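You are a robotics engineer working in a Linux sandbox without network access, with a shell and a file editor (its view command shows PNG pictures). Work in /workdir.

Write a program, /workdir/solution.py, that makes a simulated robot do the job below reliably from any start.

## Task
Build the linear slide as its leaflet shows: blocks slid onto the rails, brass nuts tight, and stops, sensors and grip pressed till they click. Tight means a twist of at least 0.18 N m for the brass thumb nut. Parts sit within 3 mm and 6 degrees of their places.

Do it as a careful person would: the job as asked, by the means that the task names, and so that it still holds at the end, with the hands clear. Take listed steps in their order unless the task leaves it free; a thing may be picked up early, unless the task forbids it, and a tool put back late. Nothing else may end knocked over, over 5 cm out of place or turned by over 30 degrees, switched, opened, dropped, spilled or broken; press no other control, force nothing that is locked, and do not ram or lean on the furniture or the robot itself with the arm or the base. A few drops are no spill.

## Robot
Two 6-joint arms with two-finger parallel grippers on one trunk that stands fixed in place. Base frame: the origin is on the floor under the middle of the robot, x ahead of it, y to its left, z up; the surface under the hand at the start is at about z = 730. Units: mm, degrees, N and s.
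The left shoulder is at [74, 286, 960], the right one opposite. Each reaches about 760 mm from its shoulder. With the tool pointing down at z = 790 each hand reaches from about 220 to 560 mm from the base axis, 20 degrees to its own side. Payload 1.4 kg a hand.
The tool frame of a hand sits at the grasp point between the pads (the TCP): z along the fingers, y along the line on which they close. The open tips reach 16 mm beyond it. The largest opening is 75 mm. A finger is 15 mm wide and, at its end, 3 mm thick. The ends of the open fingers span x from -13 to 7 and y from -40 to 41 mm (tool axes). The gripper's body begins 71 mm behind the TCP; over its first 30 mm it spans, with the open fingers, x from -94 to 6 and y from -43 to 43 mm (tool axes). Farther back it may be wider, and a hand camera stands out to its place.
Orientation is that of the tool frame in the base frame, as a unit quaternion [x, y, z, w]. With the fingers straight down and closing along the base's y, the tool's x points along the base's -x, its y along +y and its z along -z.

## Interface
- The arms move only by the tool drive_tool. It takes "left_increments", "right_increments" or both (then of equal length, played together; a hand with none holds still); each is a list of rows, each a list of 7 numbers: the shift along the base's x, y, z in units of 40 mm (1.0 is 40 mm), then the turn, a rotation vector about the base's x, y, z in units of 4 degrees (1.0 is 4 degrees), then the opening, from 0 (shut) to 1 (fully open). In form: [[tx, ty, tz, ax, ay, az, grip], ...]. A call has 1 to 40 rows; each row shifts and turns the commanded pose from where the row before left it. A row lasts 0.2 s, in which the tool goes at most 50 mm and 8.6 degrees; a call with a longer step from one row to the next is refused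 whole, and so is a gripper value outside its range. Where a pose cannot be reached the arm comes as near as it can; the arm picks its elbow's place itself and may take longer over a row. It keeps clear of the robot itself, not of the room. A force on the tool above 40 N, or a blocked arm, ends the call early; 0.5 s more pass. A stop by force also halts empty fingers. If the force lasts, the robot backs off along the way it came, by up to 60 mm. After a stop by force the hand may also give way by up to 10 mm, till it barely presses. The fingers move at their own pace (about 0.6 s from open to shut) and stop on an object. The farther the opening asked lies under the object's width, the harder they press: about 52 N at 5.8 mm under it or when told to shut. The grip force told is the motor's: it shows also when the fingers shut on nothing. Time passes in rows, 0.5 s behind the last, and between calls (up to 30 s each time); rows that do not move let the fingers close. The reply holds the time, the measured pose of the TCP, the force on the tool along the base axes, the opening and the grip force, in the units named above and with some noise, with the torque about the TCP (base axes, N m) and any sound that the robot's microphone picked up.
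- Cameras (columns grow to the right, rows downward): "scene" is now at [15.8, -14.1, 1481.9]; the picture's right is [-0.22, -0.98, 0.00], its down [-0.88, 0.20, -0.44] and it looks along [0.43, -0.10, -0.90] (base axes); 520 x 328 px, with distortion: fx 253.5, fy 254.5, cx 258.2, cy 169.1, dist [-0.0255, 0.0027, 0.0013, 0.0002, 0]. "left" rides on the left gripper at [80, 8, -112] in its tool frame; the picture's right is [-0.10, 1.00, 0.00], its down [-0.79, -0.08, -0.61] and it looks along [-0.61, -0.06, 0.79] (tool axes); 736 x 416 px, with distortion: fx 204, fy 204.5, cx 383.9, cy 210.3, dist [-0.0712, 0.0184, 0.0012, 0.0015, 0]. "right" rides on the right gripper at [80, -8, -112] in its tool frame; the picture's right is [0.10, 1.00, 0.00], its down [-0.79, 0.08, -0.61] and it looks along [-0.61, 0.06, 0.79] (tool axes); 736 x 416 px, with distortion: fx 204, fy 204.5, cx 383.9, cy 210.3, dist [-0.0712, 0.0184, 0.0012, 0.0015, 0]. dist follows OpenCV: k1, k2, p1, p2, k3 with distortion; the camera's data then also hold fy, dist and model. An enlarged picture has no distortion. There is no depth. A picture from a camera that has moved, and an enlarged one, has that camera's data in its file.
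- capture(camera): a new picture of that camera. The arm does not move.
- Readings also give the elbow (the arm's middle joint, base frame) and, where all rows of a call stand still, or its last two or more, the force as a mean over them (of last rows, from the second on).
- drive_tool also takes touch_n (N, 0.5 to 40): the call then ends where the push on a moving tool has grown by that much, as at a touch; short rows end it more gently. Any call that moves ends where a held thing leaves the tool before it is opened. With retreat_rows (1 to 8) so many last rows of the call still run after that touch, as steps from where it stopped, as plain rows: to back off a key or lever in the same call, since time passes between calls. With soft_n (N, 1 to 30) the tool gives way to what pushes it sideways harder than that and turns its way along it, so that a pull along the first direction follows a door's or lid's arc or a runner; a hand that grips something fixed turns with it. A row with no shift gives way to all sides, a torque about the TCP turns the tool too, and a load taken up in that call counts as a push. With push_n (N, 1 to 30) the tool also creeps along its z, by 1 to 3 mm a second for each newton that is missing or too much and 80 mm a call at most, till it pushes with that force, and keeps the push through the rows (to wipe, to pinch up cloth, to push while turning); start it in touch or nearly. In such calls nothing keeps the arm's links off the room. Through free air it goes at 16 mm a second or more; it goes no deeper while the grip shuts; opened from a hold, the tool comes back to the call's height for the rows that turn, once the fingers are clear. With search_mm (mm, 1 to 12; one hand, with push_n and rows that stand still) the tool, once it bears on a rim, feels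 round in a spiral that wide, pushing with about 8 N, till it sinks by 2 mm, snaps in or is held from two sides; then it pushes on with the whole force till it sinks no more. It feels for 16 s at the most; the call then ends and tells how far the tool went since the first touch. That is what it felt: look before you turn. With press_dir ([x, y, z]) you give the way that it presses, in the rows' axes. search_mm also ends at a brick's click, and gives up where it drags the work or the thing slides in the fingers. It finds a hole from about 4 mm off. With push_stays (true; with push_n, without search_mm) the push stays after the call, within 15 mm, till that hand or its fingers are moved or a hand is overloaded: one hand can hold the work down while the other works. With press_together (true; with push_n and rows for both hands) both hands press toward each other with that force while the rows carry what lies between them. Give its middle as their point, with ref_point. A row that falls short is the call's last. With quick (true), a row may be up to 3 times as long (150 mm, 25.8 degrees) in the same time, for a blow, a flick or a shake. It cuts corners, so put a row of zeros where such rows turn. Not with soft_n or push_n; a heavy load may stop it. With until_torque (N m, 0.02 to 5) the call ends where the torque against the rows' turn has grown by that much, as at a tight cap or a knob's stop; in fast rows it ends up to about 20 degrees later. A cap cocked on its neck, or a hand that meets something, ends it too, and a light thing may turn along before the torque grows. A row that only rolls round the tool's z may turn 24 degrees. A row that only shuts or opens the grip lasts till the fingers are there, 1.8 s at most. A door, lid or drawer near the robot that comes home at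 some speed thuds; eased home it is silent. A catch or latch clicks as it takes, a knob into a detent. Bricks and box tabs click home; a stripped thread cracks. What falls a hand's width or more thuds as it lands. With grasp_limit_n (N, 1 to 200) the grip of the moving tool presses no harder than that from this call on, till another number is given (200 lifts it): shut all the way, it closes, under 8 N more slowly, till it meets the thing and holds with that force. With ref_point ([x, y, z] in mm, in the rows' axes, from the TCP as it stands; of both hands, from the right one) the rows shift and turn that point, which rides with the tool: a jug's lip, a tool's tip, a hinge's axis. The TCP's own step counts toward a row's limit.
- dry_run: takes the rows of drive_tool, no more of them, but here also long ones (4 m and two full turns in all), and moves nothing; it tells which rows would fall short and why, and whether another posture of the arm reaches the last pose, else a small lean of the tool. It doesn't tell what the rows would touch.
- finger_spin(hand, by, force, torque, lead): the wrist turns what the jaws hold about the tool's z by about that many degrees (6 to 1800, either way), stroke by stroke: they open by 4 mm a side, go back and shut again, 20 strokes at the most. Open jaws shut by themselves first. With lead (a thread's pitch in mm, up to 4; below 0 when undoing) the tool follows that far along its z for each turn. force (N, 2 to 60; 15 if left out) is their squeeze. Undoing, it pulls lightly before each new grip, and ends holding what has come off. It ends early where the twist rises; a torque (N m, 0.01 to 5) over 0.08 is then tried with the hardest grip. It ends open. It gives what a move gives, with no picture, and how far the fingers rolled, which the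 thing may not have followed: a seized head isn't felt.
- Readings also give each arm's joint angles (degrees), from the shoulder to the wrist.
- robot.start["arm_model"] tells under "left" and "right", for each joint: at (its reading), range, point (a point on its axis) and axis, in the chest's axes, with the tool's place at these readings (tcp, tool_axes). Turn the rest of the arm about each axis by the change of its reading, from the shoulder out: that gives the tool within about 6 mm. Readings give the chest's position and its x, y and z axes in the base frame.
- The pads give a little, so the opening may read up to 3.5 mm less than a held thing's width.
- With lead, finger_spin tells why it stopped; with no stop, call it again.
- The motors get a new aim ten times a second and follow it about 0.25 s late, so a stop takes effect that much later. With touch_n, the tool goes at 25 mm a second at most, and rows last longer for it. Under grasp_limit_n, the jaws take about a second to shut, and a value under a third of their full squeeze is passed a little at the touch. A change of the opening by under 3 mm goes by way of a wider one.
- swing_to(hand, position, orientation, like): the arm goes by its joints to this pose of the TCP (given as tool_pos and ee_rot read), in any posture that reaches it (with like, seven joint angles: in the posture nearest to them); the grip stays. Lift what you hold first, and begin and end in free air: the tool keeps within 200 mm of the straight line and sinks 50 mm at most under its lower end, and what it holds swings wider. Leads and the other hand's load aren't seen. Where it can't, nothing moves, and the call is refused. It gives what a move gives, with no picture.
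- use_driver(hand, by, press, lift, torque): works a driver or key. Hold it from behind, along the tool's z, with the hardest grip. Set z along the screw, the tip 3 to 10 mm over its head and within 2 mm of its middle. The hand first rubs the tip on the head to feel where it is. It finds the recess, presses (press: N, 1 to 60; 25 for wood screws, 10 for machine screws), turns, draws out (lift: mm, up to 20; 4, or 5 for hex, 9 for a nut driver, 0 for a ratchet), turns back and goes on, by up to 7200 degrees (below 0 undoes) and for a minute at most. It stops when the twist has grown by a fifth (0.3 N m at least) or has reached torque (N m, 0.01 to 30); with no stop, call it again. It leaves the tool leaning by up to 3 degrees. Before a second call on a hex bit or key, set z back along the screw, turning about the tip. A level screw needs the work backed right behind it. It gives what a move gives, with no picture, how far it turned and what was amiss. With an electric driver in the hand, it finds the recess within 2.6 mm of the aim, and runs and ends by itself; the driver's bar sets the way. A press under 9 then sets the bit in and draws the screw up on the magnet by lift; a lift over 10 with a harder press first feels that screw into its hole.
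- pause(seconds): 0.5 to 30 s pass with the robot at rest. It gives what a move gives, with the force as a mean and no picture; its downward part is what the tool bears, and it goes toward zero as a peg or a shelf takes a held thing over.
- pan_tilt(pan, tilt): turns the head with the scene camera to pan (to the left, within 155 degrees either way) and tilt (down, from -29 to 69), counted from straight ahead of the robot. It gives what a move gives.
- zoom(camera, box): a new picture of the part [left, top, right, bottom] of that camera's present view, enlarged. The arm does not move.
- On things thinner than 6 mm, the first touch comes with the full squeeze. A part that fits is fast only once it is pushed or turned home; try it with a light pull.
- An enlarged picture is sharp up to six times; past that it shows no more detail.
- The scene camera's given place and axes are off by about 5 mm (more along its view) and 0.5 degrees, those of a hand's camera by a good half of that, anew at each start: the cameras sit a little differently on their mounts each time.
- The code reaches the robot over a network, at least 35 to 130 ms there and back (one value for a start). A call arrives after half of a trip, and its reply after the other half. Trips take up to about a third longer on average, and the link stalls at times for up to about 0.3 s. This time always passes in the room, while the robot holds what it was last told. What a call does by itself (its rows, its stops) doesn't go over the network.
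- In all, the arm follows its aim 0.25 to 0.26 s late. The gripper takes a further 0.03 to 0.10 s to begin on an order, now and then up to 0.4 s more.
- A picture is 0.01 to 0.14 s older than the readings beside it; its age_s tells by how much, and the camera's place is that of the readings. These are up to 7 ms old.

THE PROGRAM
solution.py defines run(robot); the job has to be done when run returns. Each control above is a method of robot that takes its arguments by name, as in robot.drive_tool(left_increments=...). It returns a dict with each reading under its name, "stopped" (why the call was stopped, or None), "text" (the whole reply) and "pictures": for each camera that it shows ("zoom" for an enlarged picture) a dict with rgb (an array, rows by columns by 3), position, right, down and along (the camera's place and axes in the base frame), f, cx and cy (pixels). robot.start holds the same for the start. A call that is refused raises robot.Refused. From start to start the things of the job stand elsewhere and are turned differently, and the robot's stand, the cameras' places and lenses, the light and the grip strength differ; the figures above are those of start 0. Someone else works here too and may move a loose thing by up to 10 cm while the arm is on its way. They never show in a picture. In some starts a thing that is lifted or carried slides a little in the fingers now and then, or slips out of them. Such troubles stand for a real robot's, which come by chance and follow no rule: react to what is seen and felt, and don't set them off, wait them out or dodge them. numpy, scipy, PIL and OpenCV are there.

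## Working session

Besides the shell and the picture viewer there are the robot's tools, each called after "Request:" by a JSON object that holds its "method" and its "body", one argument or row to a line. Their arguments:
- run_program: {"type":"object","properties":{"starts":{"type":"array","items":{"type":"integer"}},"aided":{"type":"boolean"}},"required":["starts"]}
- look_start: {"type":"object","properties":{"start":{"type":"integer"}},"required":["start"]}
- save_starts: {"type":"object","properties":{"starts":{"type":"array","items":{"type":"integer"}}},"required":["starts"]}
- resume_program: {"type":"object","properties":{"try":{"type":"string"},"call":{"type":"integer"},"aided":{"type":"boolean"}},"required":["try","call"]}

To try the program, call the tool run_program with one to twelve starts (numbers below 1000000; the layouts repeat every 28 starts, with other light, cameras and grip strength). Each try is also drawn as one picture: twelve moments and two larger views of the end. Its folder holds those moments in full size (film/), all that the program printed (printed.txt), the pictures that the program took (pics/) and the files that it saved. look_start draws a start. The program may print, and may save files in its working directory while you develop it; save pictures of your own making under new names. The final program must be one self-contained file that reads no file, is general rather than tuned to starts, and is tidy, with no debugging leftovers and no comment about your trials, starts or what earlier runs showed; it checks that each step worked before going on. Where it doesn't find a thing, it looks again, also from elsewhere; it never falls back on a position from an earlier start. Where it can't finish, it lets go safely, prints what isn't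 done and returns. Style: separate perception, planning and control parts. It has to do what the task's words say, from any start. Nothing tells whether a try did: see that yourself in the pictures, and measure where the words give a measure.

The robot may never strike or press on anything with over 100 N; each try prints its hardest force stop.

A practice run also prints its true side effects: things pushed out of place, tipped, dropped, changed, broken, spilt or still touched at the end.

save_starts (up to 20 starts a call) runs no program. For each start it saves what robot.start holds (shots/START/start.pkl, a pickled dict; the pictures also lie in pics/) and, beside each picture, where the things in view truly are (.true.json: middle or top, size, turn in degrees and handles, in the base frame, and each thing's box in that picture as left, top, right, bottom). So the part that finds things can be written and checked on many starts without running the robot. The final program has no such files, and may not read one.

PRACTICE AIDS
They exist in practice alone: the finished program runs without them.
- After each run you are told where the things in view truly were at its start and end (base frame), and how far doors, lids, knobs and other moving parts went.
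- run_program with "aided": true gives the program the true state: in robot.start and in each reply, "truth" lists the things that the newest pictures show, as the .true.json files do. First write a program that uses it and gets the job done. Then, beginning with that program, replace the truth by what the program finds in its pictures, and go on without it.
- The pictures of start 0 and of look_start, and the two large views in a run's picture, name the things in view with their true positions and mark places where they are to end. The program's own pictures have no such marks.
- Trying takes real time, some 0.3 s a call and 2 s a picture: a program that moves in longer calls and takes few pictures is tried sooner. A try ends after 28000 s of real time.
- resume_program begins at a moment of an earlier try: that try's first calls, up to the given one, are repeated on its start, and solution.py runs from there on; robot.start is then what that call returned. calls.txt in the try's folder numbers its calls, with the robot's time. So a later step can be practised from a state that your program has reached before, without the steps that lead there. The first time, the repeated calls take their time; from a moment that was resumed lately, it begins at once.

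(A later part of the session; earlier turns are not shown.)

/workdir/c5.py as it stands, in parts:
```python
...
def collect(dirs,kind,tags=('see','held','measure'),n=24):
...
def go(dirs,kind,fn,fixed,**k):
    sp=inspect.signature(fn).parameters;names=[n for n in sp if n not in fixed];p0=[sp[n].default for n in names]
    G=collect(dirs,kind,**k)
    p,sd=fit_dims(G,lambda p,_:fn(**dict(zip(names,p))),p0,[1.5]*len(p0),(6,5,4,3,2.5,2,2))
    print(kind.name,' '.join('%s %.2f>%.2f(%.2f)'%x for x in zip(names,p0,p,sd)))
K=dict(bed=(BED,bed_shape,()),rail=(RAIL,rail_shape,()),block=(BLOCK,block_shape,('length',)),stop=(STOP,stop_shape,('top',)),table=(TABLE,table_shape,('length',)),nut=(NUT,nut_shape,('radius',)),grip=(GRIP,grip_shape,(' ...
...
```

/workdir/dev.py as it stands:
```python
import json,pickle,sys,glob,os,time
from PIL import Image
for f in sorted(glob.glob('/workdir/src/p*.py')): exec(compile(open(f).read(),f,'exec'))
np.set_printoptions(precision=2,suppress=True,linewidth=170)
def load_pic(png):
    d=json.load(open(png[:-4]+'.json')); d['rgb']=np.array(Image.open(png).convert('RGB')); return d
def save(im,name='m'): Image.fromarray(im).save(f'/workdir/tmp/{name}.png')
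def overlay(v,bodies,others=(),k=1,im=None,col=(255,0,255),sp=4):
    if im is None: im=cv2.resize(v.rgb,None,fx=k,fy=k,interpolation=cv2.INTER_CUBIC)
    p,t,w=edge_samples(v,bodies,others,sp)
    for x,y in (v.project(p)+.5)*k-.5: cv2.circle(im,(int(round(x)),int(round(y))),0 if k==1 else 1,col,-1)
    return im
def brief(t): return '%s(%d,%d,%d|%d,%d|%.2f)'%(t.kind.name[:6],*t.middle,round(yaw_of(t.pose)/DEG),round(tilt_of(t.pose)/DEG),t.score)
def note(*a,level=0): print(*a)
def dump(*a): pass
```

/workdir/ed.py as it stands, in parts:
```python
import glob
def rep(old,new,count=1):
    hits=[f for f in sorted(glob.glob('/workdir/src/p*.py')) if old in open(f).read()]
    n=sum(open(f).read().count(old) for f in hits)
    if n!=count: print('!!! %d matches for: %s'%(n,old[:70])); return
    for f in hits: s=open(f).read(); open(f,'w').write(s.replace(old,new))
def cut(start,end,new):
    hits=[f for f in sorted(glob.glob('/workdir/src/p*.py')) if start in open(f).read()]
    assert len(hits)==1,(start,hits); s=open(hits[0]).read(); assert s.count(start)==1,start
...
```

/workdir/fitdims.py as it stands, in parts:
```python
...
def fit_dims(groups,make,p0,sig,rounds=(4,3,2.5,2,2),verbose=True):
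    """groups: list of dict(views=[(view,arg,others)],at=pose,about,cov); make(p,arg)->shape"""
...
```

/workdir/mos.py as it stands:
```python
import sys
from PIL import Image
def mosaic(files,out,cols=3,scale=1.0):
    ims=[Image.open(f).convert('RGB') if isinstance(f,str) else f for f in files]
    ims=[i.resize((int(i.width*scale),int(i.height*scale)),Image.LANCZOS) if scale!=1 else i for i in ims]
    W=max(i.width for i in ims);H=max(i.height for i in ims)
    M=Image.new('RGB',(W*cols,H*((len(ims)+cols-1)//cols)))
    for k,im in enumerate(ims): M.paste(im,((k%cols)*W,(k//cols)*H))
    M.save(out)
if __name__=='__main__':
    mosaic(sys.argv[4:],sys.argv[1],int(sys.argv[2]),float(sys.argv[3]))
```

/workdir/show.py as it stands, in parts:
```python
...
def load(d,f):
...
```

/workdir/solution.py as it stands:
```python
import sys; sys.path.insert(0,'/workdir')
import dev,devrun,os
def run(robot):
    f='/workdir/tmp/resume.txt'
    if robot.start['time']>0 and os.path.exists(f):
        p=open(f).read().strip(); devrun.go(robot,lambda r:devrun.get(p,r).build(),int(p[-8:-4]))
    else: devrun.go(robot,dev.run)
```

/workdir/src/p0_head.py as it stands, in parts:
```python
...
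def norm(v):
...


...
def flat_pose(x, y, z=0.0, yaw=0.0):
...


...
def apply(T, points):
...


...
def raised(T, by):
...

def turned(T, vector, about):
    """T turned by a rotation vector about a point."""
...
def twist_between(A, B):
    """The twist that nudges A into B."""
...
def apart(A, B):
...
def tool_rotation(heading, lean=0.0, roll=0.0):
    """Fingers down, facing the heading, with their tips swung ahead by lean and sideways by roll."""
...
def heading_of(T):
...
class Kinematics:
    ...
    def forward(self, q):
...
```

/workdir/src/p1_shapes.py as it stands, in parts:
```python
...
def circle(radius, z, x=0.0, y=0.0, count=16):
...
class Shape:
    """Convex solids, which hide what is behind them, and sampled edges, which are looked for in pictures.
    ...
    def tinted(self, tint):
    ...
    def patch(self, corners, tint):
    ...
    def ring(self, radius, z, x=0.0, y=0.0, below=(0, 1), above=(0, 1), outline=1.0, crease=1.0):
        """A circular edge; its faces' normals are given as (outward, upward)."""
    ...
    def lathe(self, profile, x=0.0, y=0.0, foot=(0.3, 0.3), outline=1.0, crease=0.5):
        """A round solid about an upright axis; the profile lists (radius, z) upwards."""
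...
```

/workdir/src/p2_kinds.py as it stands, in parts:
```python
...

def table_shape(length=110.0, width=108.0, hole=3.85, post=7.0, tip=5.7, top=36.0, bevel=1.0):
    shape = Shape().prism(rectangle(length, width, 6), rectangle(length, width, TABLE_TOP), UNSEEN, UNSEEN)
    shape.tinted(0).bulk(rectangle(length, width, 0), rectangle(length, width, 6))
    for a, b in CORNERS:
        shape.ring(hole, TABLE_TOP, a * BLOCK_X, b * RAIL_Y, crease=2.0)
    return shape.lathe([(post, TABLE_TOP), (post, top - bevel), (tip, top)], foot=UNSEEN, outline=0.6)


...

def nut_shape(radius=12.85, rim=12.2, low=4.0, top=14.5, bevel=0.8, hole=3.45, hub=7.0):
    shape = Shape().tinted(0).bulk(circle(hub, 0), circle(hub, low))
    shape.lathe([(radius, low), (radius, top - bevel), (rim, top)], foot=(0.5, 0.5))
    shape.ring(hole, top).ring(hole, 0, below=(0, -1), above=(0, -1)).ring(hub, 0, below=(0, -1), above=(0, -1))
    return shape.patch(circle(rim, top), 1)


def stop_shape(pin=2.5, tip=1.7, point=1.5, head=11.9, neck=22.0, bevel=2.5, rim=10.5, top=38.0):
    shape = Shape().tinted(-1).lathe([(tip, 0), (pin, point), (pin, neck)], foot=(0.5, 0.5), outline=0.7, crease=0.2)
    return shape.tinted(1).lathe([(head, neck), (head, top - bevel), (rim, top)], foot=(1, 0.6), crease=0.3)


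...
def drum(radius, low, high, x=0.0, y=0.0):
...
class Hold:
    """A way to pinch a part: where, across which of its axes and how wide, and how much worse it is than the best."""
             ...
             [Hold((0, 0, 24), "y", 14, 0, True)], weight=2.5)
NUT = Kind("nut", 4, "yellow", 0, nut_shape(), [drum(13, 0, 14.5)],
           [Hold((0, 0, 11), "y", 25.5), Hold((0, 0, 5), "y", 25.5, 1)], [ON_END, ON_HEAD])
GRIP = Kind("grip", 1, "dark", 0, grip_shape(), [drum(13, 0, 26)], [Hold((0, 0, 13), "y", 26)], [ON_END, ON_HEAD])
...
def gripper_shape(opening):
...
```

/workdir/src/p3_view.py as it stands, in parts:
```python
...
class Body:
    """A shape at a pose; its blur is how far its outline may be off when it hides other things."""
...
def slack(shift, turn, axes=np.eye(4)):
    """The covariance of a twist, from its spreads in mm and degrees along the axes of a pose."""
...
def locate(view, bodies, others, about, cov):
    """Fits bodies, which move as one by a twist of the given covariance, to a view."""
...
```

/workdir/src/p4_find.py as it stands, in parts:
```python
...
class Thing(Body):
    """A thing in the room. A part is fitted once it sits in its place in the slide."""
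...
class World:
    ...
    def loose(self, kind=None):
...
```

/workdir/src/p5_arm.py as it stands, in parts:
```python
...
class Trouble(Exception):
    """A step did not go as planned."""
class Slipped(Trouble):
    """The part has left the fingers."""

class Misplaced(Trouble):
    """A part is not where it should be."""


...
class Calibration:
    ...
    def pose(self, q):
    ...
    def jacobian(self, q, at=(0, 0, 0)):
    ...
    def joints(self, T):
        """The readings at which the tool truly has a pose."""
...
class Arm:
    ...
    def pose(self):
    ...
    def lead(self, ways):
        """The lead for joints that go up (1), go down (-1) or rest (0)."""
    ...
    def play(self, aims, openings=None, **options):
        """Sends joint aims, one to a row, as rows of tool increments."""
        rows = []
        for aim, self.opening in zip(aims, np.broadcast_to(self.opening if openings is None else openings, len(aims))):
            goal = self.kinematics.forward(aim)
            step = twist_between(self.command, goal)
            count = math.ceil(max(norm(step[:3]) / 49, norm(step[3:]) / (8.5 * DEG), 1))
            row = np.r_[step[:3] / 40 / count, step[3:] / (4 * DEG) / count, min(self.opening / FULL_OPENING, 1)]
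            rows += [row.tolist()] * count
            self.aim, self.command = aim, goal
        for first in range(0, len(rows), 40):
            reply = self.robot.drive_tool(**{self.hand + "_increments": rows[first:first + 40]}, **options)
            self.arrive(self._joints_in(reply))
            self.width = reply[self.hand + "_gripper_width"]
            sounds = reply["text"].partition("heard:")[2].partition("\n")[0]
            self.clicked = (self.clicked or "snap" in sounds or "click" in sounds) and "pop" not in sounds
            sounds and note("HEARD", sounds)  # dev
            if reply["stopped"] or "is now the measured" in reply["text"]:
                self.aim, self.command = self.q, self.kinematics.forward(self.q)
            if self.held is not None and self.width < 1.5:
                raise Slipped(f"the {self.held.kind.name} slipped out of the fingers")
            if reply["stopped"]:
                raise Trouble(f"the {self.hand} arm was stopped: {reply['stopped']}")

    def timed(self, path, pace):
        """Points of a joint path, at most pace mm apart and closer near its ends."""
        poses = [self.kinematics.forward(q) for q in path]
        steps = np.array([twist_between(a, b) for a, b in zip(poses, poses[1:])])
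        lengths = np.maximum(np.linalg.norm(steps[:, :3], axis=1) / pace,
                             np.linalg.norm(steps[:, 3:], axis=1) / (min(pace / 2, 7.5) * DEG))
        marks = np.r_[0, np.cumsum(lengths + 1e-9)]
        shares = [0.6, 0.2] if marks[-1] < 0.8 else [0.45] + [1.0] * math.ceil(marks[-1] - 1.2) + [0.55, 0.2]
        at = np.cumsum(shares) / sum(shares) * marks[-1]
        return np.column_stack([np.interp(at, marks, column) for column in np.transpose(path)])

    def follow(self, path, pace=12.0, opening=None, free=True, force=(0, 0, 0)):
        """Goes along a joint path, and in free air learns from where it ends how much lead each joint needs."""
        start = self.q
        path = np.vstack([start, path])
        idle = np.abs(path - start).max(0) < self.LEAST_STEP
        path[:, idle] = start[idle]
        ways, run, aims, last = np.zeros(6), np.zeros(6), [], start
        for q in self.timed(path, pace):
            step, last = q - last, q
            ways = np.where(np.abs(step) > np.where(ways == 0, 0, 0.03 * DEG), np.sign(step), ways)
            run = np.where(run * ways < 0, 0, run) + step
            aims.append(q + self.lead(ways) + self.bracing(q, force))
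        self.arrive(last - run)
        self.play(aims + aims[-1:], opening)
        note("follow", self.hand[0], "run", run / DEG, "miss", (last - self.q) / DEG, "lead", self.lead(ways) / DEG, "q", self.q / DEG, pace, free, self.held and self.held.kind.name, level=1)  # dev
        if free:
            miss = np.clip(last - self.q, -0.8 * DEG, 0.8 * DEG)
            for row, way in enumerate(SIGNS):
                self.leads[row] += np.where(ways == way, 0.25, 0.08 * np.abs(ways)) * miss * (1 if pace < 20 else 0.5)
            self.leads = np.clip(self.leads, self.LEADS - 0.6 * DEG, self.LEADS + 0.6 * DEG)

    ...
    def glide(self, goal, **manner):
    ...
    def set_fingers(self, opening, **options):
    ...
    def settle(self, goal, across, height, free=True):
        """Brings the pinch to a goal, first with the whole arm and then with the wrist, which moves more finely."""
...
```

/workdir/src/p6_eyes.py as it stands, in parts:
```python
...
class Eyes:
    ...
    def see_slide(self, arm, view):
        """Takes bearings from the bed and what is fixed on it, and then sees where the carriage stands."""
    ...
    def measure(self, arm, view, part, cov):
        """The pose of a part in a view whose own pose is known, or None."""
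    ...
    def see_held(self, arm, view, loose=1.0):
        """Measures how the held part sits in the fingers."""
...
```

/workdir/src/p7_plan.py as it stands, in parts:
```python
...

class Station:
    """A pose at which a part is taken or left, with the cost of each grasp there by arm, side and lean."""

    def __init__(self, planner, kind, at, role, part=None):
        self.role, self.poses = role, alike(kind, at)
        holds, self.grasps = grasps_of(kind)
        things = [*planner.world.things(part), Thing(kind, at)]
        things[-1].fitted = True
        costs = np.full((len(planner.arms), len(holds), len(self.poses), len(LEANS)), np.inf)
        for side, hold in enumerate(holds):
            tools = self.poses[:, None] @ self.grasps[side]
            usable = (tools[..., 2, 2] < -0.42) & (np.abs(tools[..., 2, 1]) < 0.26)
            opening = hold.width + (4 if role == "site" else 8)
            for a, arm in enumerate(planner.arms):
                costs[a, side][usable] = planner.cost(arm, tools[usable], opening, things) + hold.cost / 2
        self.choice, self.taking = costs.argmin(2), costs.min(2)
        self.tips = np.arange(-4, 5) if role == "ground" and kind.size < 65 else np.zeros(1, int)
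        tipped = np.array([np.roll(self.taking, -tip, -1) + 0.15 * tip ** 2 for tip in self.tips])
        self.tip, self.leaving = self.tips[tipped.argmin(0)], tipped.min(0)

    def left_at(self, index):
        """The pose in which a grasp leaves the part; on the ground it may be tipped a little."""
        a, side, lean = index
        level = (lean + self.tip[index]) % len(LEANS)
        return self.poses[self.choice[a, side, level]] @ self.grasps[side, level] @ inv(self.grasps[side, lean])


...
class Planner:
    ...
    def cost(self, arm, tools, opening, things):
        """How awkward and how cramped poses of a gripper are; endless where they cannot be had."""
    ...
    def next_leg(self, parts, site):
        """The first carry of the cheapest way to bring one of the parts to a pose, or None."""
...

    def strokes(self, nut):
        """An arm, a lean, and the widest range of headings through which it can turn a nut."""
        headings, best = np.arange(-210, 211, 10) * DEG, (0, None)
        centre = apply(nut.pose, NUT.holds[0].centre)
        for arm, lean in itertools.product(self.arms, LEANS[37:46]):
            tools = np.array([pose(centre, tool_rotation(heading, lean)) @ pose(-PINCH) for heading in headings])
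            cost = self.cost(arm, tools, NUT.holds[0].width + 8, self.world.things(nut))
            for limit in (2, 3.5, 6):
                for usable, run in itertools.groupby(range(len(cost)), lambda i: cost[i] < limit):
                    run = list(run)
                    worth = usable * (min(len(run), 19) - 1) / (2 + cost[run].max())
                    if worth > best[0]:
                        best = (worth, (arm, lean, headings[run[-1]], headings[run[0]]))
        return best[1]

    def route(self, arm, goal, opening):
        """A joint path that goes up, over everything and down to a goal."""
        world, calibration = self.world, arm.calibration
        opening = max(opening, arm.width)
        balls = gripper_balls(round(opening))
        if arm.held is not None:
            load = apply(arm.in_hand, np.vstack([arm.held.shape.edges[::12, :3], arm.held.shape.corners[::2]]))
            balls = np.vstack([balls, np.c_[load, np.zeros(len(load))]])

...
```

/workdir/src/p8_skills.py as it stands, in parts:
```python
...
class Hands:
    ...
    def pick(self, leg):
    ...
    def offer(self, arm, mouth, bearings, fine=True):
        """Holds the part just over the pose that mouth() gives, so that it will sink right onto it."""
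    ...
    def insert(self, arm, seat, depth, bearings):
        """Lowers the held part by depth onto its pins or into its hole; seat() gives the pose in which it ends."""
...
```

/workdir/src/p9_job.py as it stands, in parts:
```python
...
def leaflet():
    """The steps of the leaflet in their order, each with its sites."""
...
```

```bash
cd /workdir && export OMP_NUM_THREADS=1 && python - <<'E'
from ed import *
cut('def nut_shape','def stop_shape','''def nut_shape(radius=12.85, rim=12.2, low=5.0, top=15.0, bevel=0.8, hole=3.45, hub=6.2):
    shape = Shape().tinted(0).lathe([(hub, 0), (hub, low)], foot=(0.7, 0.7), outline=0.5, crease=0)
    shape.lathe([(radius, low), (radius, top - bevel), (rim, top)], foot=(0.5, 0.5))
    shape.ring(hole, top).ring(hole, 0, below=(0, -1), above=(0, -1))
    return shape.patch(circle(rim, top), 1).patch(circle(rim, low), 1)


''')
E
cat > tmp/n1.py <<'E'
import sys; sys.path.insert(0,'/workdir')
from c5 import *
d='runs/015_start2'
G=collect([d],NUT,tags=('see','held'),n=8)
for n in (426,428,435,565):
    a=show.load(d,d+'/v/%04d_measure.pkl'%n); v=a[0]
    t=Thing(NUT,flat_pose(438,28,776)@NUT.rests[2]); oth=a[2]+[Body(gripper_shape(round(a[4])),a[3],1.5)]
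    fit=locate(v,[t],oth,t.middle,slack((6,6,.3),.1)); print(fit.support,fit.twist)
    G.append(dict(views=[(v,0,oth)],at=fit.motion@t.pose,about=t.middle,cov=slack(2,1)))
fn=nut_shape;sp=inspect.signature(fn).parameters;names=[n for n in sp if n!='radius'];p0=[sp[n].default for n in names]
p,sd=fit_dims(G,lambda p,_:fn(**dict(zip(names,p))),p0,[1.5]*len(p0),(6,5,4,3,2.5,2,2))
print(' '.join('%s %.2f>%.2f(%.2f)'%x for x in zip(names,p0,p,sd)))
go([d],*K['table'],n=10)
E
python tmp/n1.py 2>&1 | tail -30; python - <<'E'
import json,glob
for t in json.load(open(glob.glob('/workdir/shots/2/pics/*scene*.true.json')[0])): print(json.dumps(t)[:260])
E
```

```text
0.26372037937082465 [17.65 -2.2   0.05 -0.    0.   -0.  ]
0.1852679748377947 [18.41  2.1   0.08  0.    0.   -0.  ]
0.25227065768733653 [19.15  1.57  0.08  0.    0.    0.  ]
0.6884851262115008 [ 6.23 -4.2  -0.1   0.   -0.    0.  ]
support 0.71 12
rim 12.20>12.43(0.07) low 5.00>5.43(0.10) top 15.00>15.33(0.12) bevel 0.80>0.78(0.09) hole 3.45>3.15(0.04) hub 6.20>6.82(0.09)
support 0.87 10
table width 108.00>108.25(0.17) hole 3.85>3.88(0.04) post 7.00>6.94(0.03) tip 5.70>5.71(0.05) top 36.00>36.26(0.07) bevel 1.00>1.93(0.07)
"time_s"
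"things"
```

```bash
cd /workdir && export OMP_NUM_THREADS=1 && sed -i 's/for n in (426,428,435,565):/for n,px in ((426,(492,140)),(428,(499,143))):/; s/t=Thing(NUT,flat_pose(438,28,776)@NUT.rests\[2\])/t=Thing(NUT,flat_pose(*v.on_level([px],783)[0,:2],776)@NUT.rests[2])/' tmp/n1.py && python tmp/n1.py 2>&1 | head -5; python - <<'E'
import json,glob
seen=set()
for t in json.load(open(glob.glob('/workdir/shots/2/pics/*scene*.true.json')[0]))['things']:
    n=t['name'].rstrip('0123456789 ')
    if n not in seen: print(json.dumps(t)[:200])
    seen.add(n)
E
```

```text
0.6792612259233476 [ 1.8   0.92 -0.02  0.   -0.   -0.  ]
0.786653249552601 [ 1.59  0.62 -0.06  0.   -0.    0.  ]
support 0.89 10
rim 12.20>12.43(0.07) low 5.00>5.44(0.10) top 15.00>15.32(0.13) bevel 0.80>0.77(0.09) hole 3.45>3.15(0.04) hub 6.20>6.91(0.10)
support 0.87 10
{"name": "slide bed", "centre": [455.0, -22.0, 742.0], "size": [330.0, 170.0, 25.0], "yaw": -90.0, "tilt": 0, "foot_top_z": [730.0, 755.0], "box": [206, 134, 304, 184]}
{"name": "slide rail", "centre": [299.0, 40.0, 737.0], "size": [206.0, 16.0, 14.0], "yaw": -86.0, "tilt": 0, "foot_top_z": [730.0, 744.0], "box": [205, 194, 269, 208]}
{"name": "runner block", "centre": [582.0, -175.0, 751.0], "size": [56.0, 34.0, 42.0], "yaw": 94.0, "tilt": 0, "foot_top_z": [730.0, 772.0], "box": [283, 119, 300, 132]}
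{"name": "slide table", "centre": [477.0, 258.0, 748.0], "size": [110.0, 108.0, 36.0], "yaw": -175.0, "tilt": 0, "foot_top_z": [730.0, 766.0], "box": [158, 143, 190, 175]}
{"name": "white scale bar", "centre": [346.0, 261.0, 737.0], "size": [144.0, 16.0, 14.0], "yaw": -88.0, "tilt": 0, "foot_top_z": [730.0, 744.0], "box": [147, 187, 192, 198]}
{"name": "brass thumb nut", "centre": [233.0, -147.0, 737.0], "size": [26.0, 26.0, 15.0], "yaw": -141.0, "tilt": 0, "foot_top_z": [730.0, 745.0], "box": [294, 212, 303, 221]}
{"name": "red end stop", "centre": [606.0, -112.0, 749.0], "size": [24.0, 24.0, 38.0], "yaw": -149.0, "tilt": 0, "foot_top_z": [730.0, 768.0], "box": [271, 115, 278, 123]}
```

```bash
cd /workdir && export OMP_NUM_THREADS=1 && python - <<'E'
from ed import *
rep('rim=12.2, low=5.0, top=15.0, bevel=0.8, hole=3.45, hub=6.2','rim=12.35, low=5.0, top=15.0, bevel=0.8, hole=3.15, hub=7.0')
rep('post=7.0, tip=5.7, top=36.0, bevel=1.0','post=7.0, tip=5.7, top=36.0, bevel=2.0')
rep('''[drum(13, 0, 14.5)],
           [Hold((0, 0, 11), "y", 25.5), Hold((0, 0, 5), "y", 25.5, 1)]''','''[drum(13, 0, 15)],
           [Hold((0, 0, 11.5), "y", 25.5), Hold((0, 0, 7.5), "y", 25.5, 1)]''')
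# arm
rep('''class Misplaced(Trouble):''','''class Stopped(Trouble):
    """The robot has ended a move by itself."""


class Misplaced(Trouble):''')
rep('''            count = math.ceil(max(norm(step[:3]) / 49, norm(step[3:]) / (8.5 * DEG), 1))
''','''            count = max(norm(step[:3]) / 49, norm(step[3:]) / (8.5 * DEG)) / (3 if options.get("quick") else 1)
            count = max(math.ceil(count), 1)
''')
rep('''            if self.held is not None and self.width < 1.5:
                raise Slipped(f"the {self.held.kind.name} slipped out of the fingers")
            if reply["stopped"]:
                raise Trouble(f"the {self.hand} arm was stopped: {reply['stopped']}")

    def timed(self, path, pace):''','''            if self.held is not None and (self.width < 1.5 or "left the tool" in (reply["stopped"] or "")):
                raise Slipped(f"the {self.held.kind.name} slipped out of the fingers")
            if reply["stopped"]:
                raise Stopped(reply["stopped"])

    def timed(self, path, pace, turn):''')
rep('''at most pace mm apart and closer near its ends''','''at most pace mm and a turn apart, and closer near its ends''')
rep('''        lengths = np.maximum(np.linalg.norm(steps[:, :3], axis=1) / pace,
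                             np.linalg.norm(steps[:, 3:], axis=1) / (min(pace / 2, 7.5) * DEG))''','''        lengths = np.maximum(np.linalg.norm(steps[:, :3], axis=1) / pace, np.linalg.norm(steps[:, 3:], axis=1) / turn)''')
rep('''opening=None, free=True, force=(0, 0, 0)):''','''opening=None, free=True, force=(0, 0, 0), quick=False, tries=3):''')
rep('''        for q in self.timed(path, pace):''','''        for q in self.timed(path, pace, min(pace / 2, 24 if quick else 7.5) * DEG):''')
rep('''        self.play(aims + aims[-1:], opening)
''','''        try:
            self.play(aims + aims[-1:], opening, quick=quick)
        except Stopped as stop:
            # At full stretch the lead alone can be taken for a blocked arm.
            note("STOPPED", stop, (last - self.q) / DEG)  # dev
            if "blocked" not in str(stop) or tries == 1:
                raise
            rest = path[np.linalg.norm(path[:-1] - self.q, axis=1).argmin() + 1:]
            if apart(self.kinematics.forward(last), self.kinematics.forward(self.q)) > 6:
                self.follow(rest, pace, opening, False, force, quick, tries - 1)
            return
''')
# planner
rep('''        self.choice, self.taking = costs.argmin(2), costs.min(2)
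''','''        if role == "site" and kind is NUT:
            costs = stroke_costs(costs, 2).min(0)
        self.choice, self.taking = costs.argmin(2), costs.min(2)
''')
rep('''class Station:''','''def stroke_costs(costs, axis):
    """From the costs at all headings, those of clockwise strokes from there over 1, 2, 3 ... steps."""
    worst = np.maximum.accumulate([np.roll(costs, steps, axis) for steps in range(15)])
    return np.array([worst[steps] + 24 / steps - 2 for steps in range(1, 15)])


class Station:''')
cut('    def strokes(self, nut):','    def route(','''    def stroke(self, nut, arm=None):
        """An arm, a pose and an angle for turning a nut clockwise; from where it stands if an arm is given."""
        hold, options = NUT.holds[0], []
        centre, things = apply(nut.pose, hold.centre), self.world.things(nut)
        tools = [pose(centre, tool_rotation(0, lean)) @ pose(-PINCH) for lean in LEANS[37:48]]
        for turner, tool in itertools.product(self.arms, tools) if arm is None else [(arm, arm.pose)]:
            around = np.array([turned(tool, UP * spin, centre) for spin in HEADINGS + math.pi])
            costs = self.cost(turner, around, hold.width + 8, things)
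            costs = stroke_costs(costs, 0) if arm is None else stroke_costs(np.r_[0, costs[1:]], 0)[:, :1]
            steps, first = np.unravel_index(costs.argmin(), costs.shape)
            options.append((costs.min(), turner, around[first], (steps + 1) * 15 * DEG))
        cost, *best = min(options, key=lambda option: option[0])
        return best if np.isfinite(cost) else None

''')
E
cat > sol_nut.py <<'E'
import sys; sys.path.insert(0,'/workdir')
import dev,devrun
from dev import *
def main(r):
    note=dev.note
    job=devrun.get('/workdir/runs/015_start2/v/state0395.pkl',r)
    world,hands,eyes=job.world,job.hands,job.eyes
    job.steps[4]=leaflet()[4]; site=job.steps[4][1][1]; site.place[2]=55.7; site.depth=2.3
    goal=site.pose(world); leg=hands.planner.next_leg(world.loose(NUT),goal)
    arm,nut,turn=leg.arm,leg.part,inv(goal)@leg.end
    hands.pick(leg)
    seat=lambda: site.pose(world)@turn
    hands.offer(arm,lambda: raised(seat(),2.3),eyes.see_slide)
    arm.dip(nut.pose[2,3]-seat()[2,3]+2)
    def look(tag):
        view=eyes.look(arm,nut.middle,100); eyes.see_slide(arm,view)
        if arm.held: eyes.see_held(arm,view); at=nut.pose
        else: at=eyes.measure(arm,view,nut,slack((.5,.5,2),(2,2,0)))
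        if at is not None:
            m=twist_between(seat(),at); note(tag,m[:3],at[:2,2]/DEG); nut.pose=raised(seat(),m[2])
        return at is not None
    look('ON')
    _,tool,sweep=hands.planner.stroke(nut,arm); note('stroke',sweep/DEG,heading_of(tool)/DEG,-math.asin(tool[2,0])/DEG)
    grasp=inv(pose(apply(arm.pose,arm.in_hand[:3,3])))@tool
    def arc(a,b): 
        c=nut.pose[:3,3]; return [arm.calibration.joints(turned(pose(c)@grasp,-UP*s,c)) for s in np.linspace(a,b,24)]
    nut.pose=seat()
    for i in range(26):
        path=arc(0,sweep)
        arm.follow(path,15 if i<2 else 30,free=False,force=(0,0,-3 if i<2 else -1),quick=True)
        note('TURNED',i,(path[-1]-arm.q)/DEG,arm.width,r.last[arm.hand+'_ft_torque'],r.last[arm.hand+'_contact_force'],apply(arm.pose,PINCH)-seat()[:3,3])
        if i==0: look('HELD')
        arm.held=None
        arm.set_fingers(34,grasp_limit_n=200)
        note('OPEN',apply(arm.pose,PINCH)-seat()[:3,3])
        path=arc(sweep,0); arm.follow(path,30,quick=True)
        note('BACK',(path[-1]-arm.q)/DEG,apply(arm.pose,PINCH)-seat()[:3,3])
        if not look('FREE'): break
        arm.set_fingers(0,grasp_limit_n=15)
    dev.dump('state',job)
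def run(robot): devrun.go(robot,main,395)
E
cp sol_nut.py solution.py
```

```text
(no output)
```

Request:
{"method": "resume_program", "body": {
  "try": "015_start2",
  "call": 395
}}

```text
start 2: the program ran to its end; ended at 819 s after 152 calls; force stops 0; side effects: none; picture: runs/016_start2/film.png
truly, at the start (base frame, mm): slide bed middle [455.0, -22.0, 742.0], turned -90.0 degrees; slide rail middle [299.0, 40.0, 737.0], turned -86.0 degrees; slide rail middle [254.0, 23.0, 737.0], turned -94.0 degrees; runner block middle [582.0, -175.0, 751.0], turned 94.0 degrees; runner block middle [534.0, -275.0, 751.0], turned -10.0 degrees; runner block middle [651.0, -352.0, 751.0], turned 141.0 degrees; runner block middle [446.0, -349.0, 751.0], turned -95.0 degrees; slide table middle [477.0, 258.0, 748.0], turned -175.0 degrees; white scale bar middle [346.0, 261.0, 737.0], turned -88.0 degrees; brass thumb nut middle [233.0, -147.0, 737.0], turned -141.0 degrees; red end stop middle [606.0, -112.0, 749.0], turned -149.0 degrees; brass thumb nut middle [433.0, -288.0, 737.0], turned -101.0 degrees; red end stop middle [305.0, -167.0, 749.0], turned 138.0 degrees; brass thumb nut middle [316.0, -353.0, 737.0], turned -174.0 degrees; red end stop middle [283.0, -230.0, 749.0], turned -145.0 degrees; brass thumb nut middle [525.0, -378.0, 737.0], turned -163.0 degrees
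truly, at the end (base frame, mm): slide bed middle [455.0, -22.0, 742.0], turned -90.0 degrees; slide rail middle [419.0, -22.0, 751.0], turned -90.0 degrees; slide rail middle [491.0, -22.0, 751.0], turned -90.0 degrees; runner block middle [419.0, -51.0, 767.0], turned 90.0 degrees; runner block middle [491.0, -54.0, 767.0], turned 89.0 degrees; runner block middle [419.0, 6.0, 767.0], turned -90.0 degrees; runner block middle [491.0, 2.0, 767.0], turned 89.0 degrees; slide table middle [455.0, -24.0, 786.0], turned 88.0 degrees; white scale bar middle [346.0, 261.0, 737.0], turned -88.0 degrees; brass thumb nut middle [491.0, 2.0, 783.0], turned -117.0 degrees; red end stop middle [419.0, -108.0, 755.0], turned -105.0 degrees; brass thumb nut middle [433.0, -288.0, 737.0], turned -101.0 degrees; red end stop middle [491.0, 64.0, 755.0], turned 167.0 degrees; brass thumb nut middle [316.0, -353.0, 737.0], turned -174.0 degrees; red end stop middle [491.0, -108.0, 755.0], turned -131.0 degrees; brass thumb nut middle [525.0, -378.0, 737.0], turned -163.0 degrees
calls 547 sim 818 real 261
```

```bash
cd /workdir; ./L 016_start2 395 700 'ON|stroke|TURNED|HELD|FREE|HEARD|STOP' | cut -c1-200;  ./L 016_start2 395 450 'OPEN|BACK|measure'; sed -n '430,436p' runs/016_start2/calls.txt
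```

```text
422 592 ON [-0.03 -0.79 1.7] [0.9 0.1]
422 592 stroke 105.00 14.36 24.43
423 596 TURNED 0 [-0. -0.47 -0.09 0.1 -0.2 -0.4] 24.7 [-0.12, -0.04, 0.1] [-6.5, 2.8, 1.3] [-1.0 -0.1 7.0]
424 596 HELD [-0.26 -0.28 -4.4] [-0.0 -1.1]
427 601 FREE [-0.12 1.1 -4.15] [0.3 0.1]
429 607 TURNED 1 [0.16 -0.01 0.1 -0.1 -0.2 -0.5] 24.8 [-0.03, 0.02, 0.0] [-5.4, 2.4, 3.5] [-1.1 -2.6 8.4]
432 611 FREE [0.04 -0.18 -4.3] [0.4 0.0]
434 616 TURNED 2 [0.08 0.04 0.7 -0.7 0.0 -0.3] 25.2 [0.05, 0.04, 0.0] [-5.0, 2.7, 0.7] [-0.6 -3.7 11.5]
437 620 FREE [0.15 -0.73 -4.7] [0.3 0.0]
439 625 TURNED 3 [0.12 0.06 0.4 -0.3 -0.2 -0.5] 24.7 [0.05, 0.01, 0.0] [-5.3, 3.1, 0.9] [-0.9 -3.2 9.4]
442 629 FREE [0.24 -0.69 -5.1] [0.3 0.0]
444 634 TURNED 4 [0.21 0.35 0.4 -0.2 0.2 -0.6] 25.0 [0.02, 0.01, 0.0] [-6.0, 2.8, 2.0] [-0.5 -5.8 12.1]
447 638 FREE [0.23 -0.83 -5.4] [0.3 -0.0]
449 643 TURNED 5 [0.14 0.28 0.4 -0.4 0.0 -0.5] 24.7 [0.01, 0.02, 0.1] [-5.8, 2.4, 1.7] [-1.0 -4.3 10.9]
452 647 FREE [0.1 -0.77 -5.62] [0.4 -0.1]
454 652 TURNED 6 [0.09 -0.06 0.4 -0.3 -0.1 -0.5] 25.2 [0.09, 0.02, 0.0] [-6.0, 3.5, 0.2] [-0.8 -3.3 7.6]
457 656 FREE [0.13 -0.83 -5.9] [0.3 -0.0]
459 661 TURNED 7 [0.11 -0.17 0.6 -0.6 -0.4 -0.7] 24.7 [0.05, 0.07, 0.0] [-4.3, 2.5, 2.5] [-0.9 -2.3 7.1]
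462 665 FREE [-0.02 -0.74 -6.1] [0.4 -0.0]
464 670 TURNED 8 [0.2 0.11 0.28 -0.2 -0.3 -0.6] 25.2 [0.04, 0.03, 0.0] [-5.5, 2.8, 0.2] [-1.0 -3.6 7.8]
467 674 FREE [0.09 -0.79 -6.5] [0.3 -0.0]
469 678 TURNED 9 [0.21 0.09 0.2 -0.3 -0.6 -0.7] 24.7 [0.08, 0.03, 0.0] [-5.5, 2.0, 1.4] [-1.0 -2.9 7.2]
472 682 FREE [0.1 -0.66 -6.83] [0.3 0.0]
474 687 TURNED 10 [0.17 0.26 -0.2 0.1 -0.5 -0.6] 25.2 [0.03, 0.02, 0.1] [-6.0, 3.1, 1.0] [-1.0 -2.7 6.2]
477 692 FREE [0.06 -0.79 -7.1] [0.3 0.1]
479 696 TURNED 11 [0.18 0.52 -0.5 0.3 -0.6 -0.7] 24.7 [0.07, 0.03, 0.0] [-5.7, 3.5, 1.8] [-1.0 -2.6 6.9]
482 701 FREE [0.04 -0.38 -7.4] [0.4 -0.2]
484 705 TURNED 12 [0.2 -0.2 0.83 -0.72 -0.5 -0.5] 25.2 [0.0, -0.02, 0.0] [-5.6, 2.6, 1.1] [-0.7 -3.2 6.3]
487 710 FREE [0.15 -0.56 -7.7] [0.4 -0.0]
489 714 TURNED 13 [0.24 0.38 -0.0 0.1 -0.4 -0.8] 24.7 [0.05, 0.06, 0.0] [-5.4, 2.6, 2.1] [-0.8 -4.3 7.5]
492 718 FREE [0.01 -0.67 -7.8] [0.4 -0.2]
494 723 TURNED 14 [0.26 -0.16 0.8 -0.5 -0.5 -0.7] 25.3 [0.02, 0.01, 0.0] [-4.8, 3.2, 1.0] [-0.7 -4.1 5.9]
497 728 FREE [0.26 -0.99 -8.2] [0.4 -0.0]
499 732 TURNED 15 [0.31 0.32 0.4 -0.5 -0.7 -0.9] 24.5 [0.05, 0.03, 0.0] [-5.5, 2.9, 2.3] [-0.9 -3.9 8.7]
502 736 FREE [0.35 -0.86 -8.5] [0.4 -0.2]
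504 741 TURNED 16 [0.28 0.02 0.2 -0.0 -0.7 -0.8] 25.3 [0.04, 0.0, 0.0] [-5.6, 2.5, 1.0] [-0.9 -3.7 4.6]
507 745 FREE [0.18 -1.19 -8.7] [0.4 0.1]
509 750 TURNED 17 [0.31 0.45 0.3 -0.1 -0.4 -0.8] 24.5 [0.0, 0.02, 0.0] [-5.6, 3.6, 1.1] [-0.5 -5.1 8.8]
512 755 FREE [0.42 -0.93 -9.1] [0.4 -0.5]
514 759 TURNED 18 [0.18 0.3 -0.08 0.1 -0.6 -0.7] 25.2 [0.01, 0.0, 0.0] [-5.1, 3.2, 1.7] [-0.7 -2.9 5.1]
517 764 FREE [0.28 -1.06 -9.3] [0.5 -0.2]
519 768 TURNED 19 [0.12 0.21 0.4 -0.3 -0.4 -0.8] 24.8 [0.04, 0.06, 0.0] [-5.4, 3.1, 2.2] [-0.3 -4.0 6.9]
522 772 FREE [0.49 -1.38 -9.6] [0.5 -0.4]
524 777 TURNED 20 [0.28 0.13 0.7 -0.5 -1. -1.0] 25.2 [0.03, 0.06, 0.1] [-3.5, 3.0, 0.8] [-0.4 -3.8 6.4]
527 781 FREE [0.27 -1.55 -9.8] [0.6 -0.1]
529 787 TURNED 21 [0.6 -0.04 0.4 0.71 -0.1 -0.5] 24.0 [0.0, -0.11, 0.1] [-5.8, 1.6, 0.1] [-0.5 -10.0 4.5]
532 791 FREE [0.23 -0.92 -9.8] [0.4 -0.4]
534 796 TURNED 22 [0.66 0.29 -0.2 1.2 -0.4 -0.5] 23.8 [0.05, -0.12, 0.1] [-5.4, 2.6, 0.0] [-0.5 -9.7 4.2]
537 800 FREE [0.26 -1.07 -9.9] [0.5 -0.0]
539 805 TURNED 23 [0.53 0.11 -0.0 1.0 -0.1 -0.6] 24.1 [-0.01, -0.03, 0.0] [-4.8, 1.9, 0.7] [-0.6 -9.3 3.8]
542 809 FREE [0.24 -1.91 -9.8] [0.5 -0.0]
544 814 TURNED 24 [0.42 0.22 -0.2 1.2 -0.3 -1.2] 25.3 [0.0, -0.01, 0.1] [-5.6, 3.0, 0.7] [-0.3 -8.1 3.6]
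425 598 OPEN [-0.76 -1.6 7.66]
426 601 BACK [0.05 0.01 0.4 0.1 0.2 0.3] [3.6 -0.8 9.8]
427 601 measure nut 0.90 156 [-0.07 0.8 0.3] [-0.1 0.3 -0.]
430 608 OPEN [-0.95 -2.97 9.1]
431 611 BACK [-0.05 0.24 0.2 -0.1 0.3 0.5] [2.8 0.8 10.9]
432 611 measure nut 0.94 157 [0.09 -0.4 -0.2] [-0.0 0.4 -0.]
435 617 OPEN [-1. -4.04 11.86]
436 620 BACK [0.03 -0.21 0.9 -0.5 0.0 0.2] [2.9 -0.2 10.2]
437 620 measure nut 0.95 156 [0.2 -0.73 -0.3] [-0.0 0.3 -0.]
440 626 OPEN [-0.87 -3.82 10.0]
441 629 BACK [0.05 -0.09 0.9 -0.5 -0.1 0.0] [3.9 0.6 10.7]
442 629 measure nut 0.87 155 [0.29 -0.9 -0.4] [-0.0 0.3 -0.]
445 635 OPEN [-0.67 -6.17 12.7]
446 638 BACK [0.03 0.32 -0.0 -0.0 0.1 0.1] [2.1 0.9 9.5]
447 638 measure nut 0.94 156 [0.28 -0.9 -0.2] [0.0 0.3 -0.]
450 644 OPEN [-1.01 -4.85 11.4]
430 608.4 s drive_tool
431 611.0 s drive_tool
432 611.2 s zoom
433 613.1 s drive_tool
434 615.9 s drive_tool
435 617.1 s drive_tool
436 619.8 s drive_tool
```

```bash
cd /workdir && export OMP_NUM_THREADS=1 && cat > sol_nut2.py <<'E'
import sys; sys.path.insert(0,'/workdir')
import dev,devrun
from dev import *
def main(r):
    note=dev.note
    job=devrun.get('/workdir/runs/016_start2/v/state0547.pkl',r)
    world,hands,eyes=job.world,job.hands,job.eyes
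    arm=hands.arms[0]; nut=max(world.loose(NUT),key=lambda n:n.top); nut.fitted=True
    arm.set_fingers(36,grasp_limit_n=200)
    centre=apply(nut.pose,(0,0,10.5))
    tool=pose(centre,tool_rotation(-10*DEG,25*DEG))@pose(-PINCH)
    arm.glide(tool)
    eyes.see_slide(arm,eyes.look(arm,nut.middle,100))
    centre=apply(nut.pose,(0,0,10.5))
    tool=pose(centre,tool_rotation(-10*DEG,25*DEG))@pose(-PINCH)
    arm.settle(tool,0.8,1.5)
    arm.set_fingers(0)
    eyes.look(arm,nut.middle,50)
    T0=arm.pose
    for tau in (0.05,0.1,0.15,0.2,0.3,0.4,0.5,0.6,0.8,1.0,1.3):
        for k in range(4):
            J=arm.calibration.jacobian(arm.q,PINCH); rate=np.linalg.solve(J,[0,0,0,0,0,-1.])
            ways=np.sign(rate)*(np.abs(rate)>0.15)*[0,0,0,1,1,1]
            aim=arm.q+arm.lead(ways)-J[5]*tau*1000/arm.STIFFNESS
            before=arm.pose
            arm.play([aim]*2)
            d=twist_between(before,arm.pose)[5]/DEG
            note('T',tau,'step %.2f total %.2f'%(d,twist_between(T0,arm.pose)[5]/DEG),(aim-arm.q)[3:]/DEG,arm.width,r.last['left_ft_torque'],apply(arm.pose,PINCH)-centre)
            if d>-0.15: break
        eyes.look(arm,nut.middle,50)
    note(arm.leads/DEG,rate)
def run(robot): devrun.go(robot,main,547)
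E
cp sol_nut2.py solution.py
```

```text
(no output)
```

Request:
{"method": "resume_program", "body": {
  "try": "016_start2",
  "call": 547
}}

```text
start 2: the program ran to its end; ended at 867 s after 54 calls; force stops 0; side effects: ls nut0 is still touched; ls table is still touched; picture: runs/017_start2/film.png
truly, at the start (base frame, mm): slide bed middle [455.0, -22.0, 742.0], turned -90.0 degrees; slide rail middle [299.0, 40.0, 737.0], turned -86.0 degrees; slide rail middle [254.0, 23.0, 737.0], turned -94.0 degrees; runner block middle [582.0, -175.0, 751.0], turned 94.0 degrees; runner block middle [534.0, -275.0, 751.0], turned -10.0 degrees; runner block middle [651.0, -352.0, 751.0], turned 141.0 degrees; runner block middle [446.0, -349.0, 751.0], turned -95.0 degrees; slide table middle [477.0, 258.0, 748.0], turned -175.0 degrees; white scale bar middle [346.0, 261.0, 737.0], turned -88.0 degrees; brass thumb nut middle [233.0, -147.0, 737.0], turned -141.0 degrees; red end stop middle [606.0, -112.0, 749.0], turned -149.0 degrees; brass thumb nut middle [433.0, -288.0, 737.0], turned -101.0 degrees; red end stop middle [305.0, -167.0, 749.0], turned 138.0 degrees; brass thumb nut middle [316.0, -353.0, 737.0], turned -174.0 degrees; red end stop middle [283.0, -230.0, 749.0], turned -145.0 degrees; brass thumb nut middle [525.0, -378.0, 737.0], turned -163.0 degrees
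truly, at the end (base frame, mm): slide bed middle [455.0, -22.0, 742.0], turned -90.0 degrees; slide rail middle [419.0, -22.0, 751.0], turned -90.0 degrees; slide rail middle [491.0, -22.0, 751.0], turned -90.0 degrees; runner block middle [419.0, -51.0, 767.0], turned 90.0 degrees; runner block middle [491.0, -54.0, 767.0], turned 89.0 degrees; runner block middle [419.0, 6.0, 767.0], turned -90.0 degrees; runner block middle [491.0, 2.0, 767.0], turned 88.0 degrees; slide table middle [455.0, -24.0, 786.0], turned 88.0 degrees; white scale bar middle [346.0, 261.0, 737.0], turned -88.0 degrees; brass thumb nut middle [491.0, 2.0, 784.0], turned -154.0 degrees; red end stop middle [419.0, -108.0, 755.0], turned -105.0 degrees; brass thumb nut middle [433.0, -288.0, 737.0], turned -101.0 degrees; red end stop middle [491.0, 64.0, 755.0], turned 167.0 degrees; brass thumb nut middle [316.0, -353.0, 737.0], turned -174.0 degrees; red end stop middle [491.0, -108.0, 755.0], turned -131.0 degrees; brass thumb nut middle [525.0, -378.0, 737.0], turned -163.0 degrees
calls 601 sim 867 real 69
```

```bash
cd /workdir; grep '^0|' runs/017_start2/log.txt | cut -c3-200; tail -1 runs/017_start2/log.txt; ls runs/017_start2/pics | tail -14
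```

```text
550 822   see bed 7 0.93 265 [-0.37  0.52  0.32] [0.07 0.16 0.07] chi 2
550 822   see table 6 0.48 388 [-0.  -0.7 -0.1] [-0.   -0.02 -0.03] chi 0
555 829  settle [0.66 0.57 1.94] 4
558 831 T 0.05 step -0.07 total -0.07 [-1.52 -0.54 -1.03] 24.30 [-0.06, -0.01, 0.08] [-0.65 -1.15 -2.07]
560 833 T 0.10 step -0.10 total -0.20 [-1.52 -0.66 -1.3 ] 24.30 [-0.05, 0.0, 0.09] [-0.88 -1.42 -2.01]
562 834 T 0.15 step -0.08 total -0.30 [-1.49 -0.84 -1.54] 24.30 [-0.01, 0.01, 0.14] [-0.89 -1.42 -1.99]
564 835 T 0.20 step -0.45 total -0.74 [-1.41 -0.8  -1.47] 24.30 [-0.04, 0.03, 0.11] [-1.04 -1.78 -2.01]
565 836 T 0.20 step -0.10 total -0.84 [-1.52 -0.98 -1.78] 24.30 [-0.1, 0.09, 0.11] [-1.   -1.81 -2.03]
567 837 T 0.30 step -0.21 total -1.06 [-1.55 -1.12 -2.21] 24.30 [-0.22, 0.01, 0.18] [-1.08 -1.85 -2.02]
568 838 T 0.30 step -0.23 total -1.28 [-1.44 -1.1  -2.2 ] 24.30 [-0.21, 0.03, 0.19] [-1.21 -1.98 -2.06]
569 839 T 0.30 step -0.22 total -1.51 [-1.57 -1.11 -2.19] 24.30 [-0.26, 0.01, 0.2] [-1.26 -2.13 -2.01]
570 840 T 0.30 step -0.17 total -1.67 [-1.51 -1.18 -2.23] 24.30 [-0.24, 0.0, 0.22] [-1.34 -1.99 -2.06]
572 842 T 0.40 step -0.40 total -2.12 [-1.52 -1.25 -2.56] 24.30 [-0.21, 0.05, 0.21] [-1.4  -2.25 -2.07]
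573 843 T 0.40 step -0.32 total -2.44 [-1.53 -1.31 -2.62] 24.30 [-0.29, 0.03, 0.2] [-1.51 -2.35 -2.06]
574 844 T 0.40 step -0.29 total -2.73 [-1.47 -1.34 -2.64] 24.30 [-0.29, 0.02, 0.24] [-1.49 -2.44 -2.1 ]
575 845 T 0.40 step -0.32 total -3.05 [-1.53 -1.34 -2.61] 24.30 [-0.25, 0.0, 0.29] [-1.54 -2.45 -2.09]
577 846 T 0.50 step -0.48 total -3.57 [-1.51 -1.46 -2.99] 24.30 [-0.23, 0.06, 0.36] [-1.69 -2.52 -1.98]
578 847 T 0.50 step -0.51 total -4.08 [-1.53 -1.47 -2.96] 24.30 [-0.21, 0.04, 0.35] [-1.81 -2.61 -1.91]
579 848 T 0.50 step -0.49 total -4.56 [-1.52 -1.52 -2.97] 24.30 [-0.26, 0.07, 0.29] [-1.85 -2.62 -1.88]
580 849 T 0.50 step -0.48 total -5.04 [-1.46 -1.46 -3.  ] 24.30 [-0.25, 0.07, 0.29] [-1.91 -2.85 -1.91]
582 850 T 0.60 step -0.92 total -5.98 [-1.47 -1.52 -3.09] 24.30 [-0.23, 0.02, 0.39] [-2.06 -3.05 -1.91]
583 852 T 0.60 step -0.90 total -6.88 [-1.53 -1.57 -3.1 ] 24.30 [-0.21, 0.05, 0.42] [-2.25 -3.13 -1.85]
584 852 T 0.60 step -0.94 total -7.82 [-1.51 -1.55 -3.08] 24.30 [-0.17, 0.05, 0.42] [-2.43 -3.32 -1.82]
585 854 T 0.60 step -0.71 total -8.52 [-1.47 -1.69 -3.28] 24.30 [-0.23, 0.08, 0.43] [-2.41 -3.38 -1.79]
587 855 T 0.80 step -1.40 total -9.95 [-1.6  -1.89 -3.67] 24.30 [-0.27, 0.06, 0.43] [-2.62 -3.54 -1.76]
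588 856 T 0.80 step -1.36 total -11.31 [-1.47 -1.92 -3.71] 24.30 [-0.22, 0.06, 0.49] [-2.77 -3.63 -1.81]
589 857 T 0.80 step -1.03 total -12.33 [-1.52 -2.02 -4.03] 24.30 [-0.35, 0.1, 0.52] [-2.85 -3.73 -1.72]
590 858 T 0.80 step -1.00 total -13.34 [-1.46 -2.02 -4.06] 24.30 [-0.4, 0.11, 0.5] [-2.8  -3.87 -1.67]
592 859 T 1.00 step -1.99 total -15.41 [-1.49 -2.12 -4.13] 24.30 [-0.36, 0.12, 0.54] [-2.9  -3.96 -1.65]
593 860 T 1.00 step -3.46 total -18.86 [-1.42 -1.53 -2.74] 24.50 [-0.5, 0.12, 0.25] [-3.02 -4.23 -1.89]
594 861 T 1.00 step -3.48 total -22.35 [-0.67 -1.49 -2.69] 24.50 [-0.53, 0.12, 0.22] [-3.1  -4.15 -1.81]
595 862 T 1.00 step -3.22 total -25.57 [-0.55 -1.51 -2.98] 24.50 [-0.6, 0.21, 0.28] [-3.14 -4.22 -1.79]
597 864 T 1.30 step -4.56 total -30.36 [-0.79 -1.69 -3.29] 24.50 [-0.59, 0.3, 0.3] [-3.05 -4.3  -1.43]
598 865 T 1.30 step -4.77 total -35.12 [-0.71 -1.56 -3.08] 24.50 [-0.56, 0.34, 0.31] [-3.17 -4.51 -1.41]
599 866 T 1.30 step -4.28 total -39.40 [-0.77 -1.82 -3.52] 24.50 [-0.54, 0.44, 0.3] [-3.12 -4.55 -1.33]
600 867 T 1.30 step -2.67 total -42.06 [-0.69 -2.53 -5.07] 24.50 [-0.24, 0.19, 0.7] [-3.03 -4.6  -1.39]
601 867 [[-0.03 -2.35 -0.45 -1.54 -0.56 -0.83]
 [ 0.73  0.85  1.65  0.35  0.85  0.85]] [ 0.06  0.02 -0.05  0.09 -0.41 -0.98]
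627_zoom.json
627_zoom.png
632_zoom.json
632_zoom.png
637_zoom.json
637_zoom.png
643_zoom.json
643_zoom.png
648_zoom.json
648_zoom.png
653_zoom.json
653_zoom.png
658_zoom.json
658_zoom.png
```

```bash
cd /workdir && grep '^2|' runs/017_start2/log.txt | grep -v 'of: \[[-0-9., ]*\]$' | cut -c1-250; grep '^2|' runs/016_start2/log.txt | grep -v 'of: \[[-0-9., ]*\]$' | cut -c1-250; export OMP_NUM_THREADS=1; python show.py 017_start2 557 586 591 601
```

```text
(no output)
```

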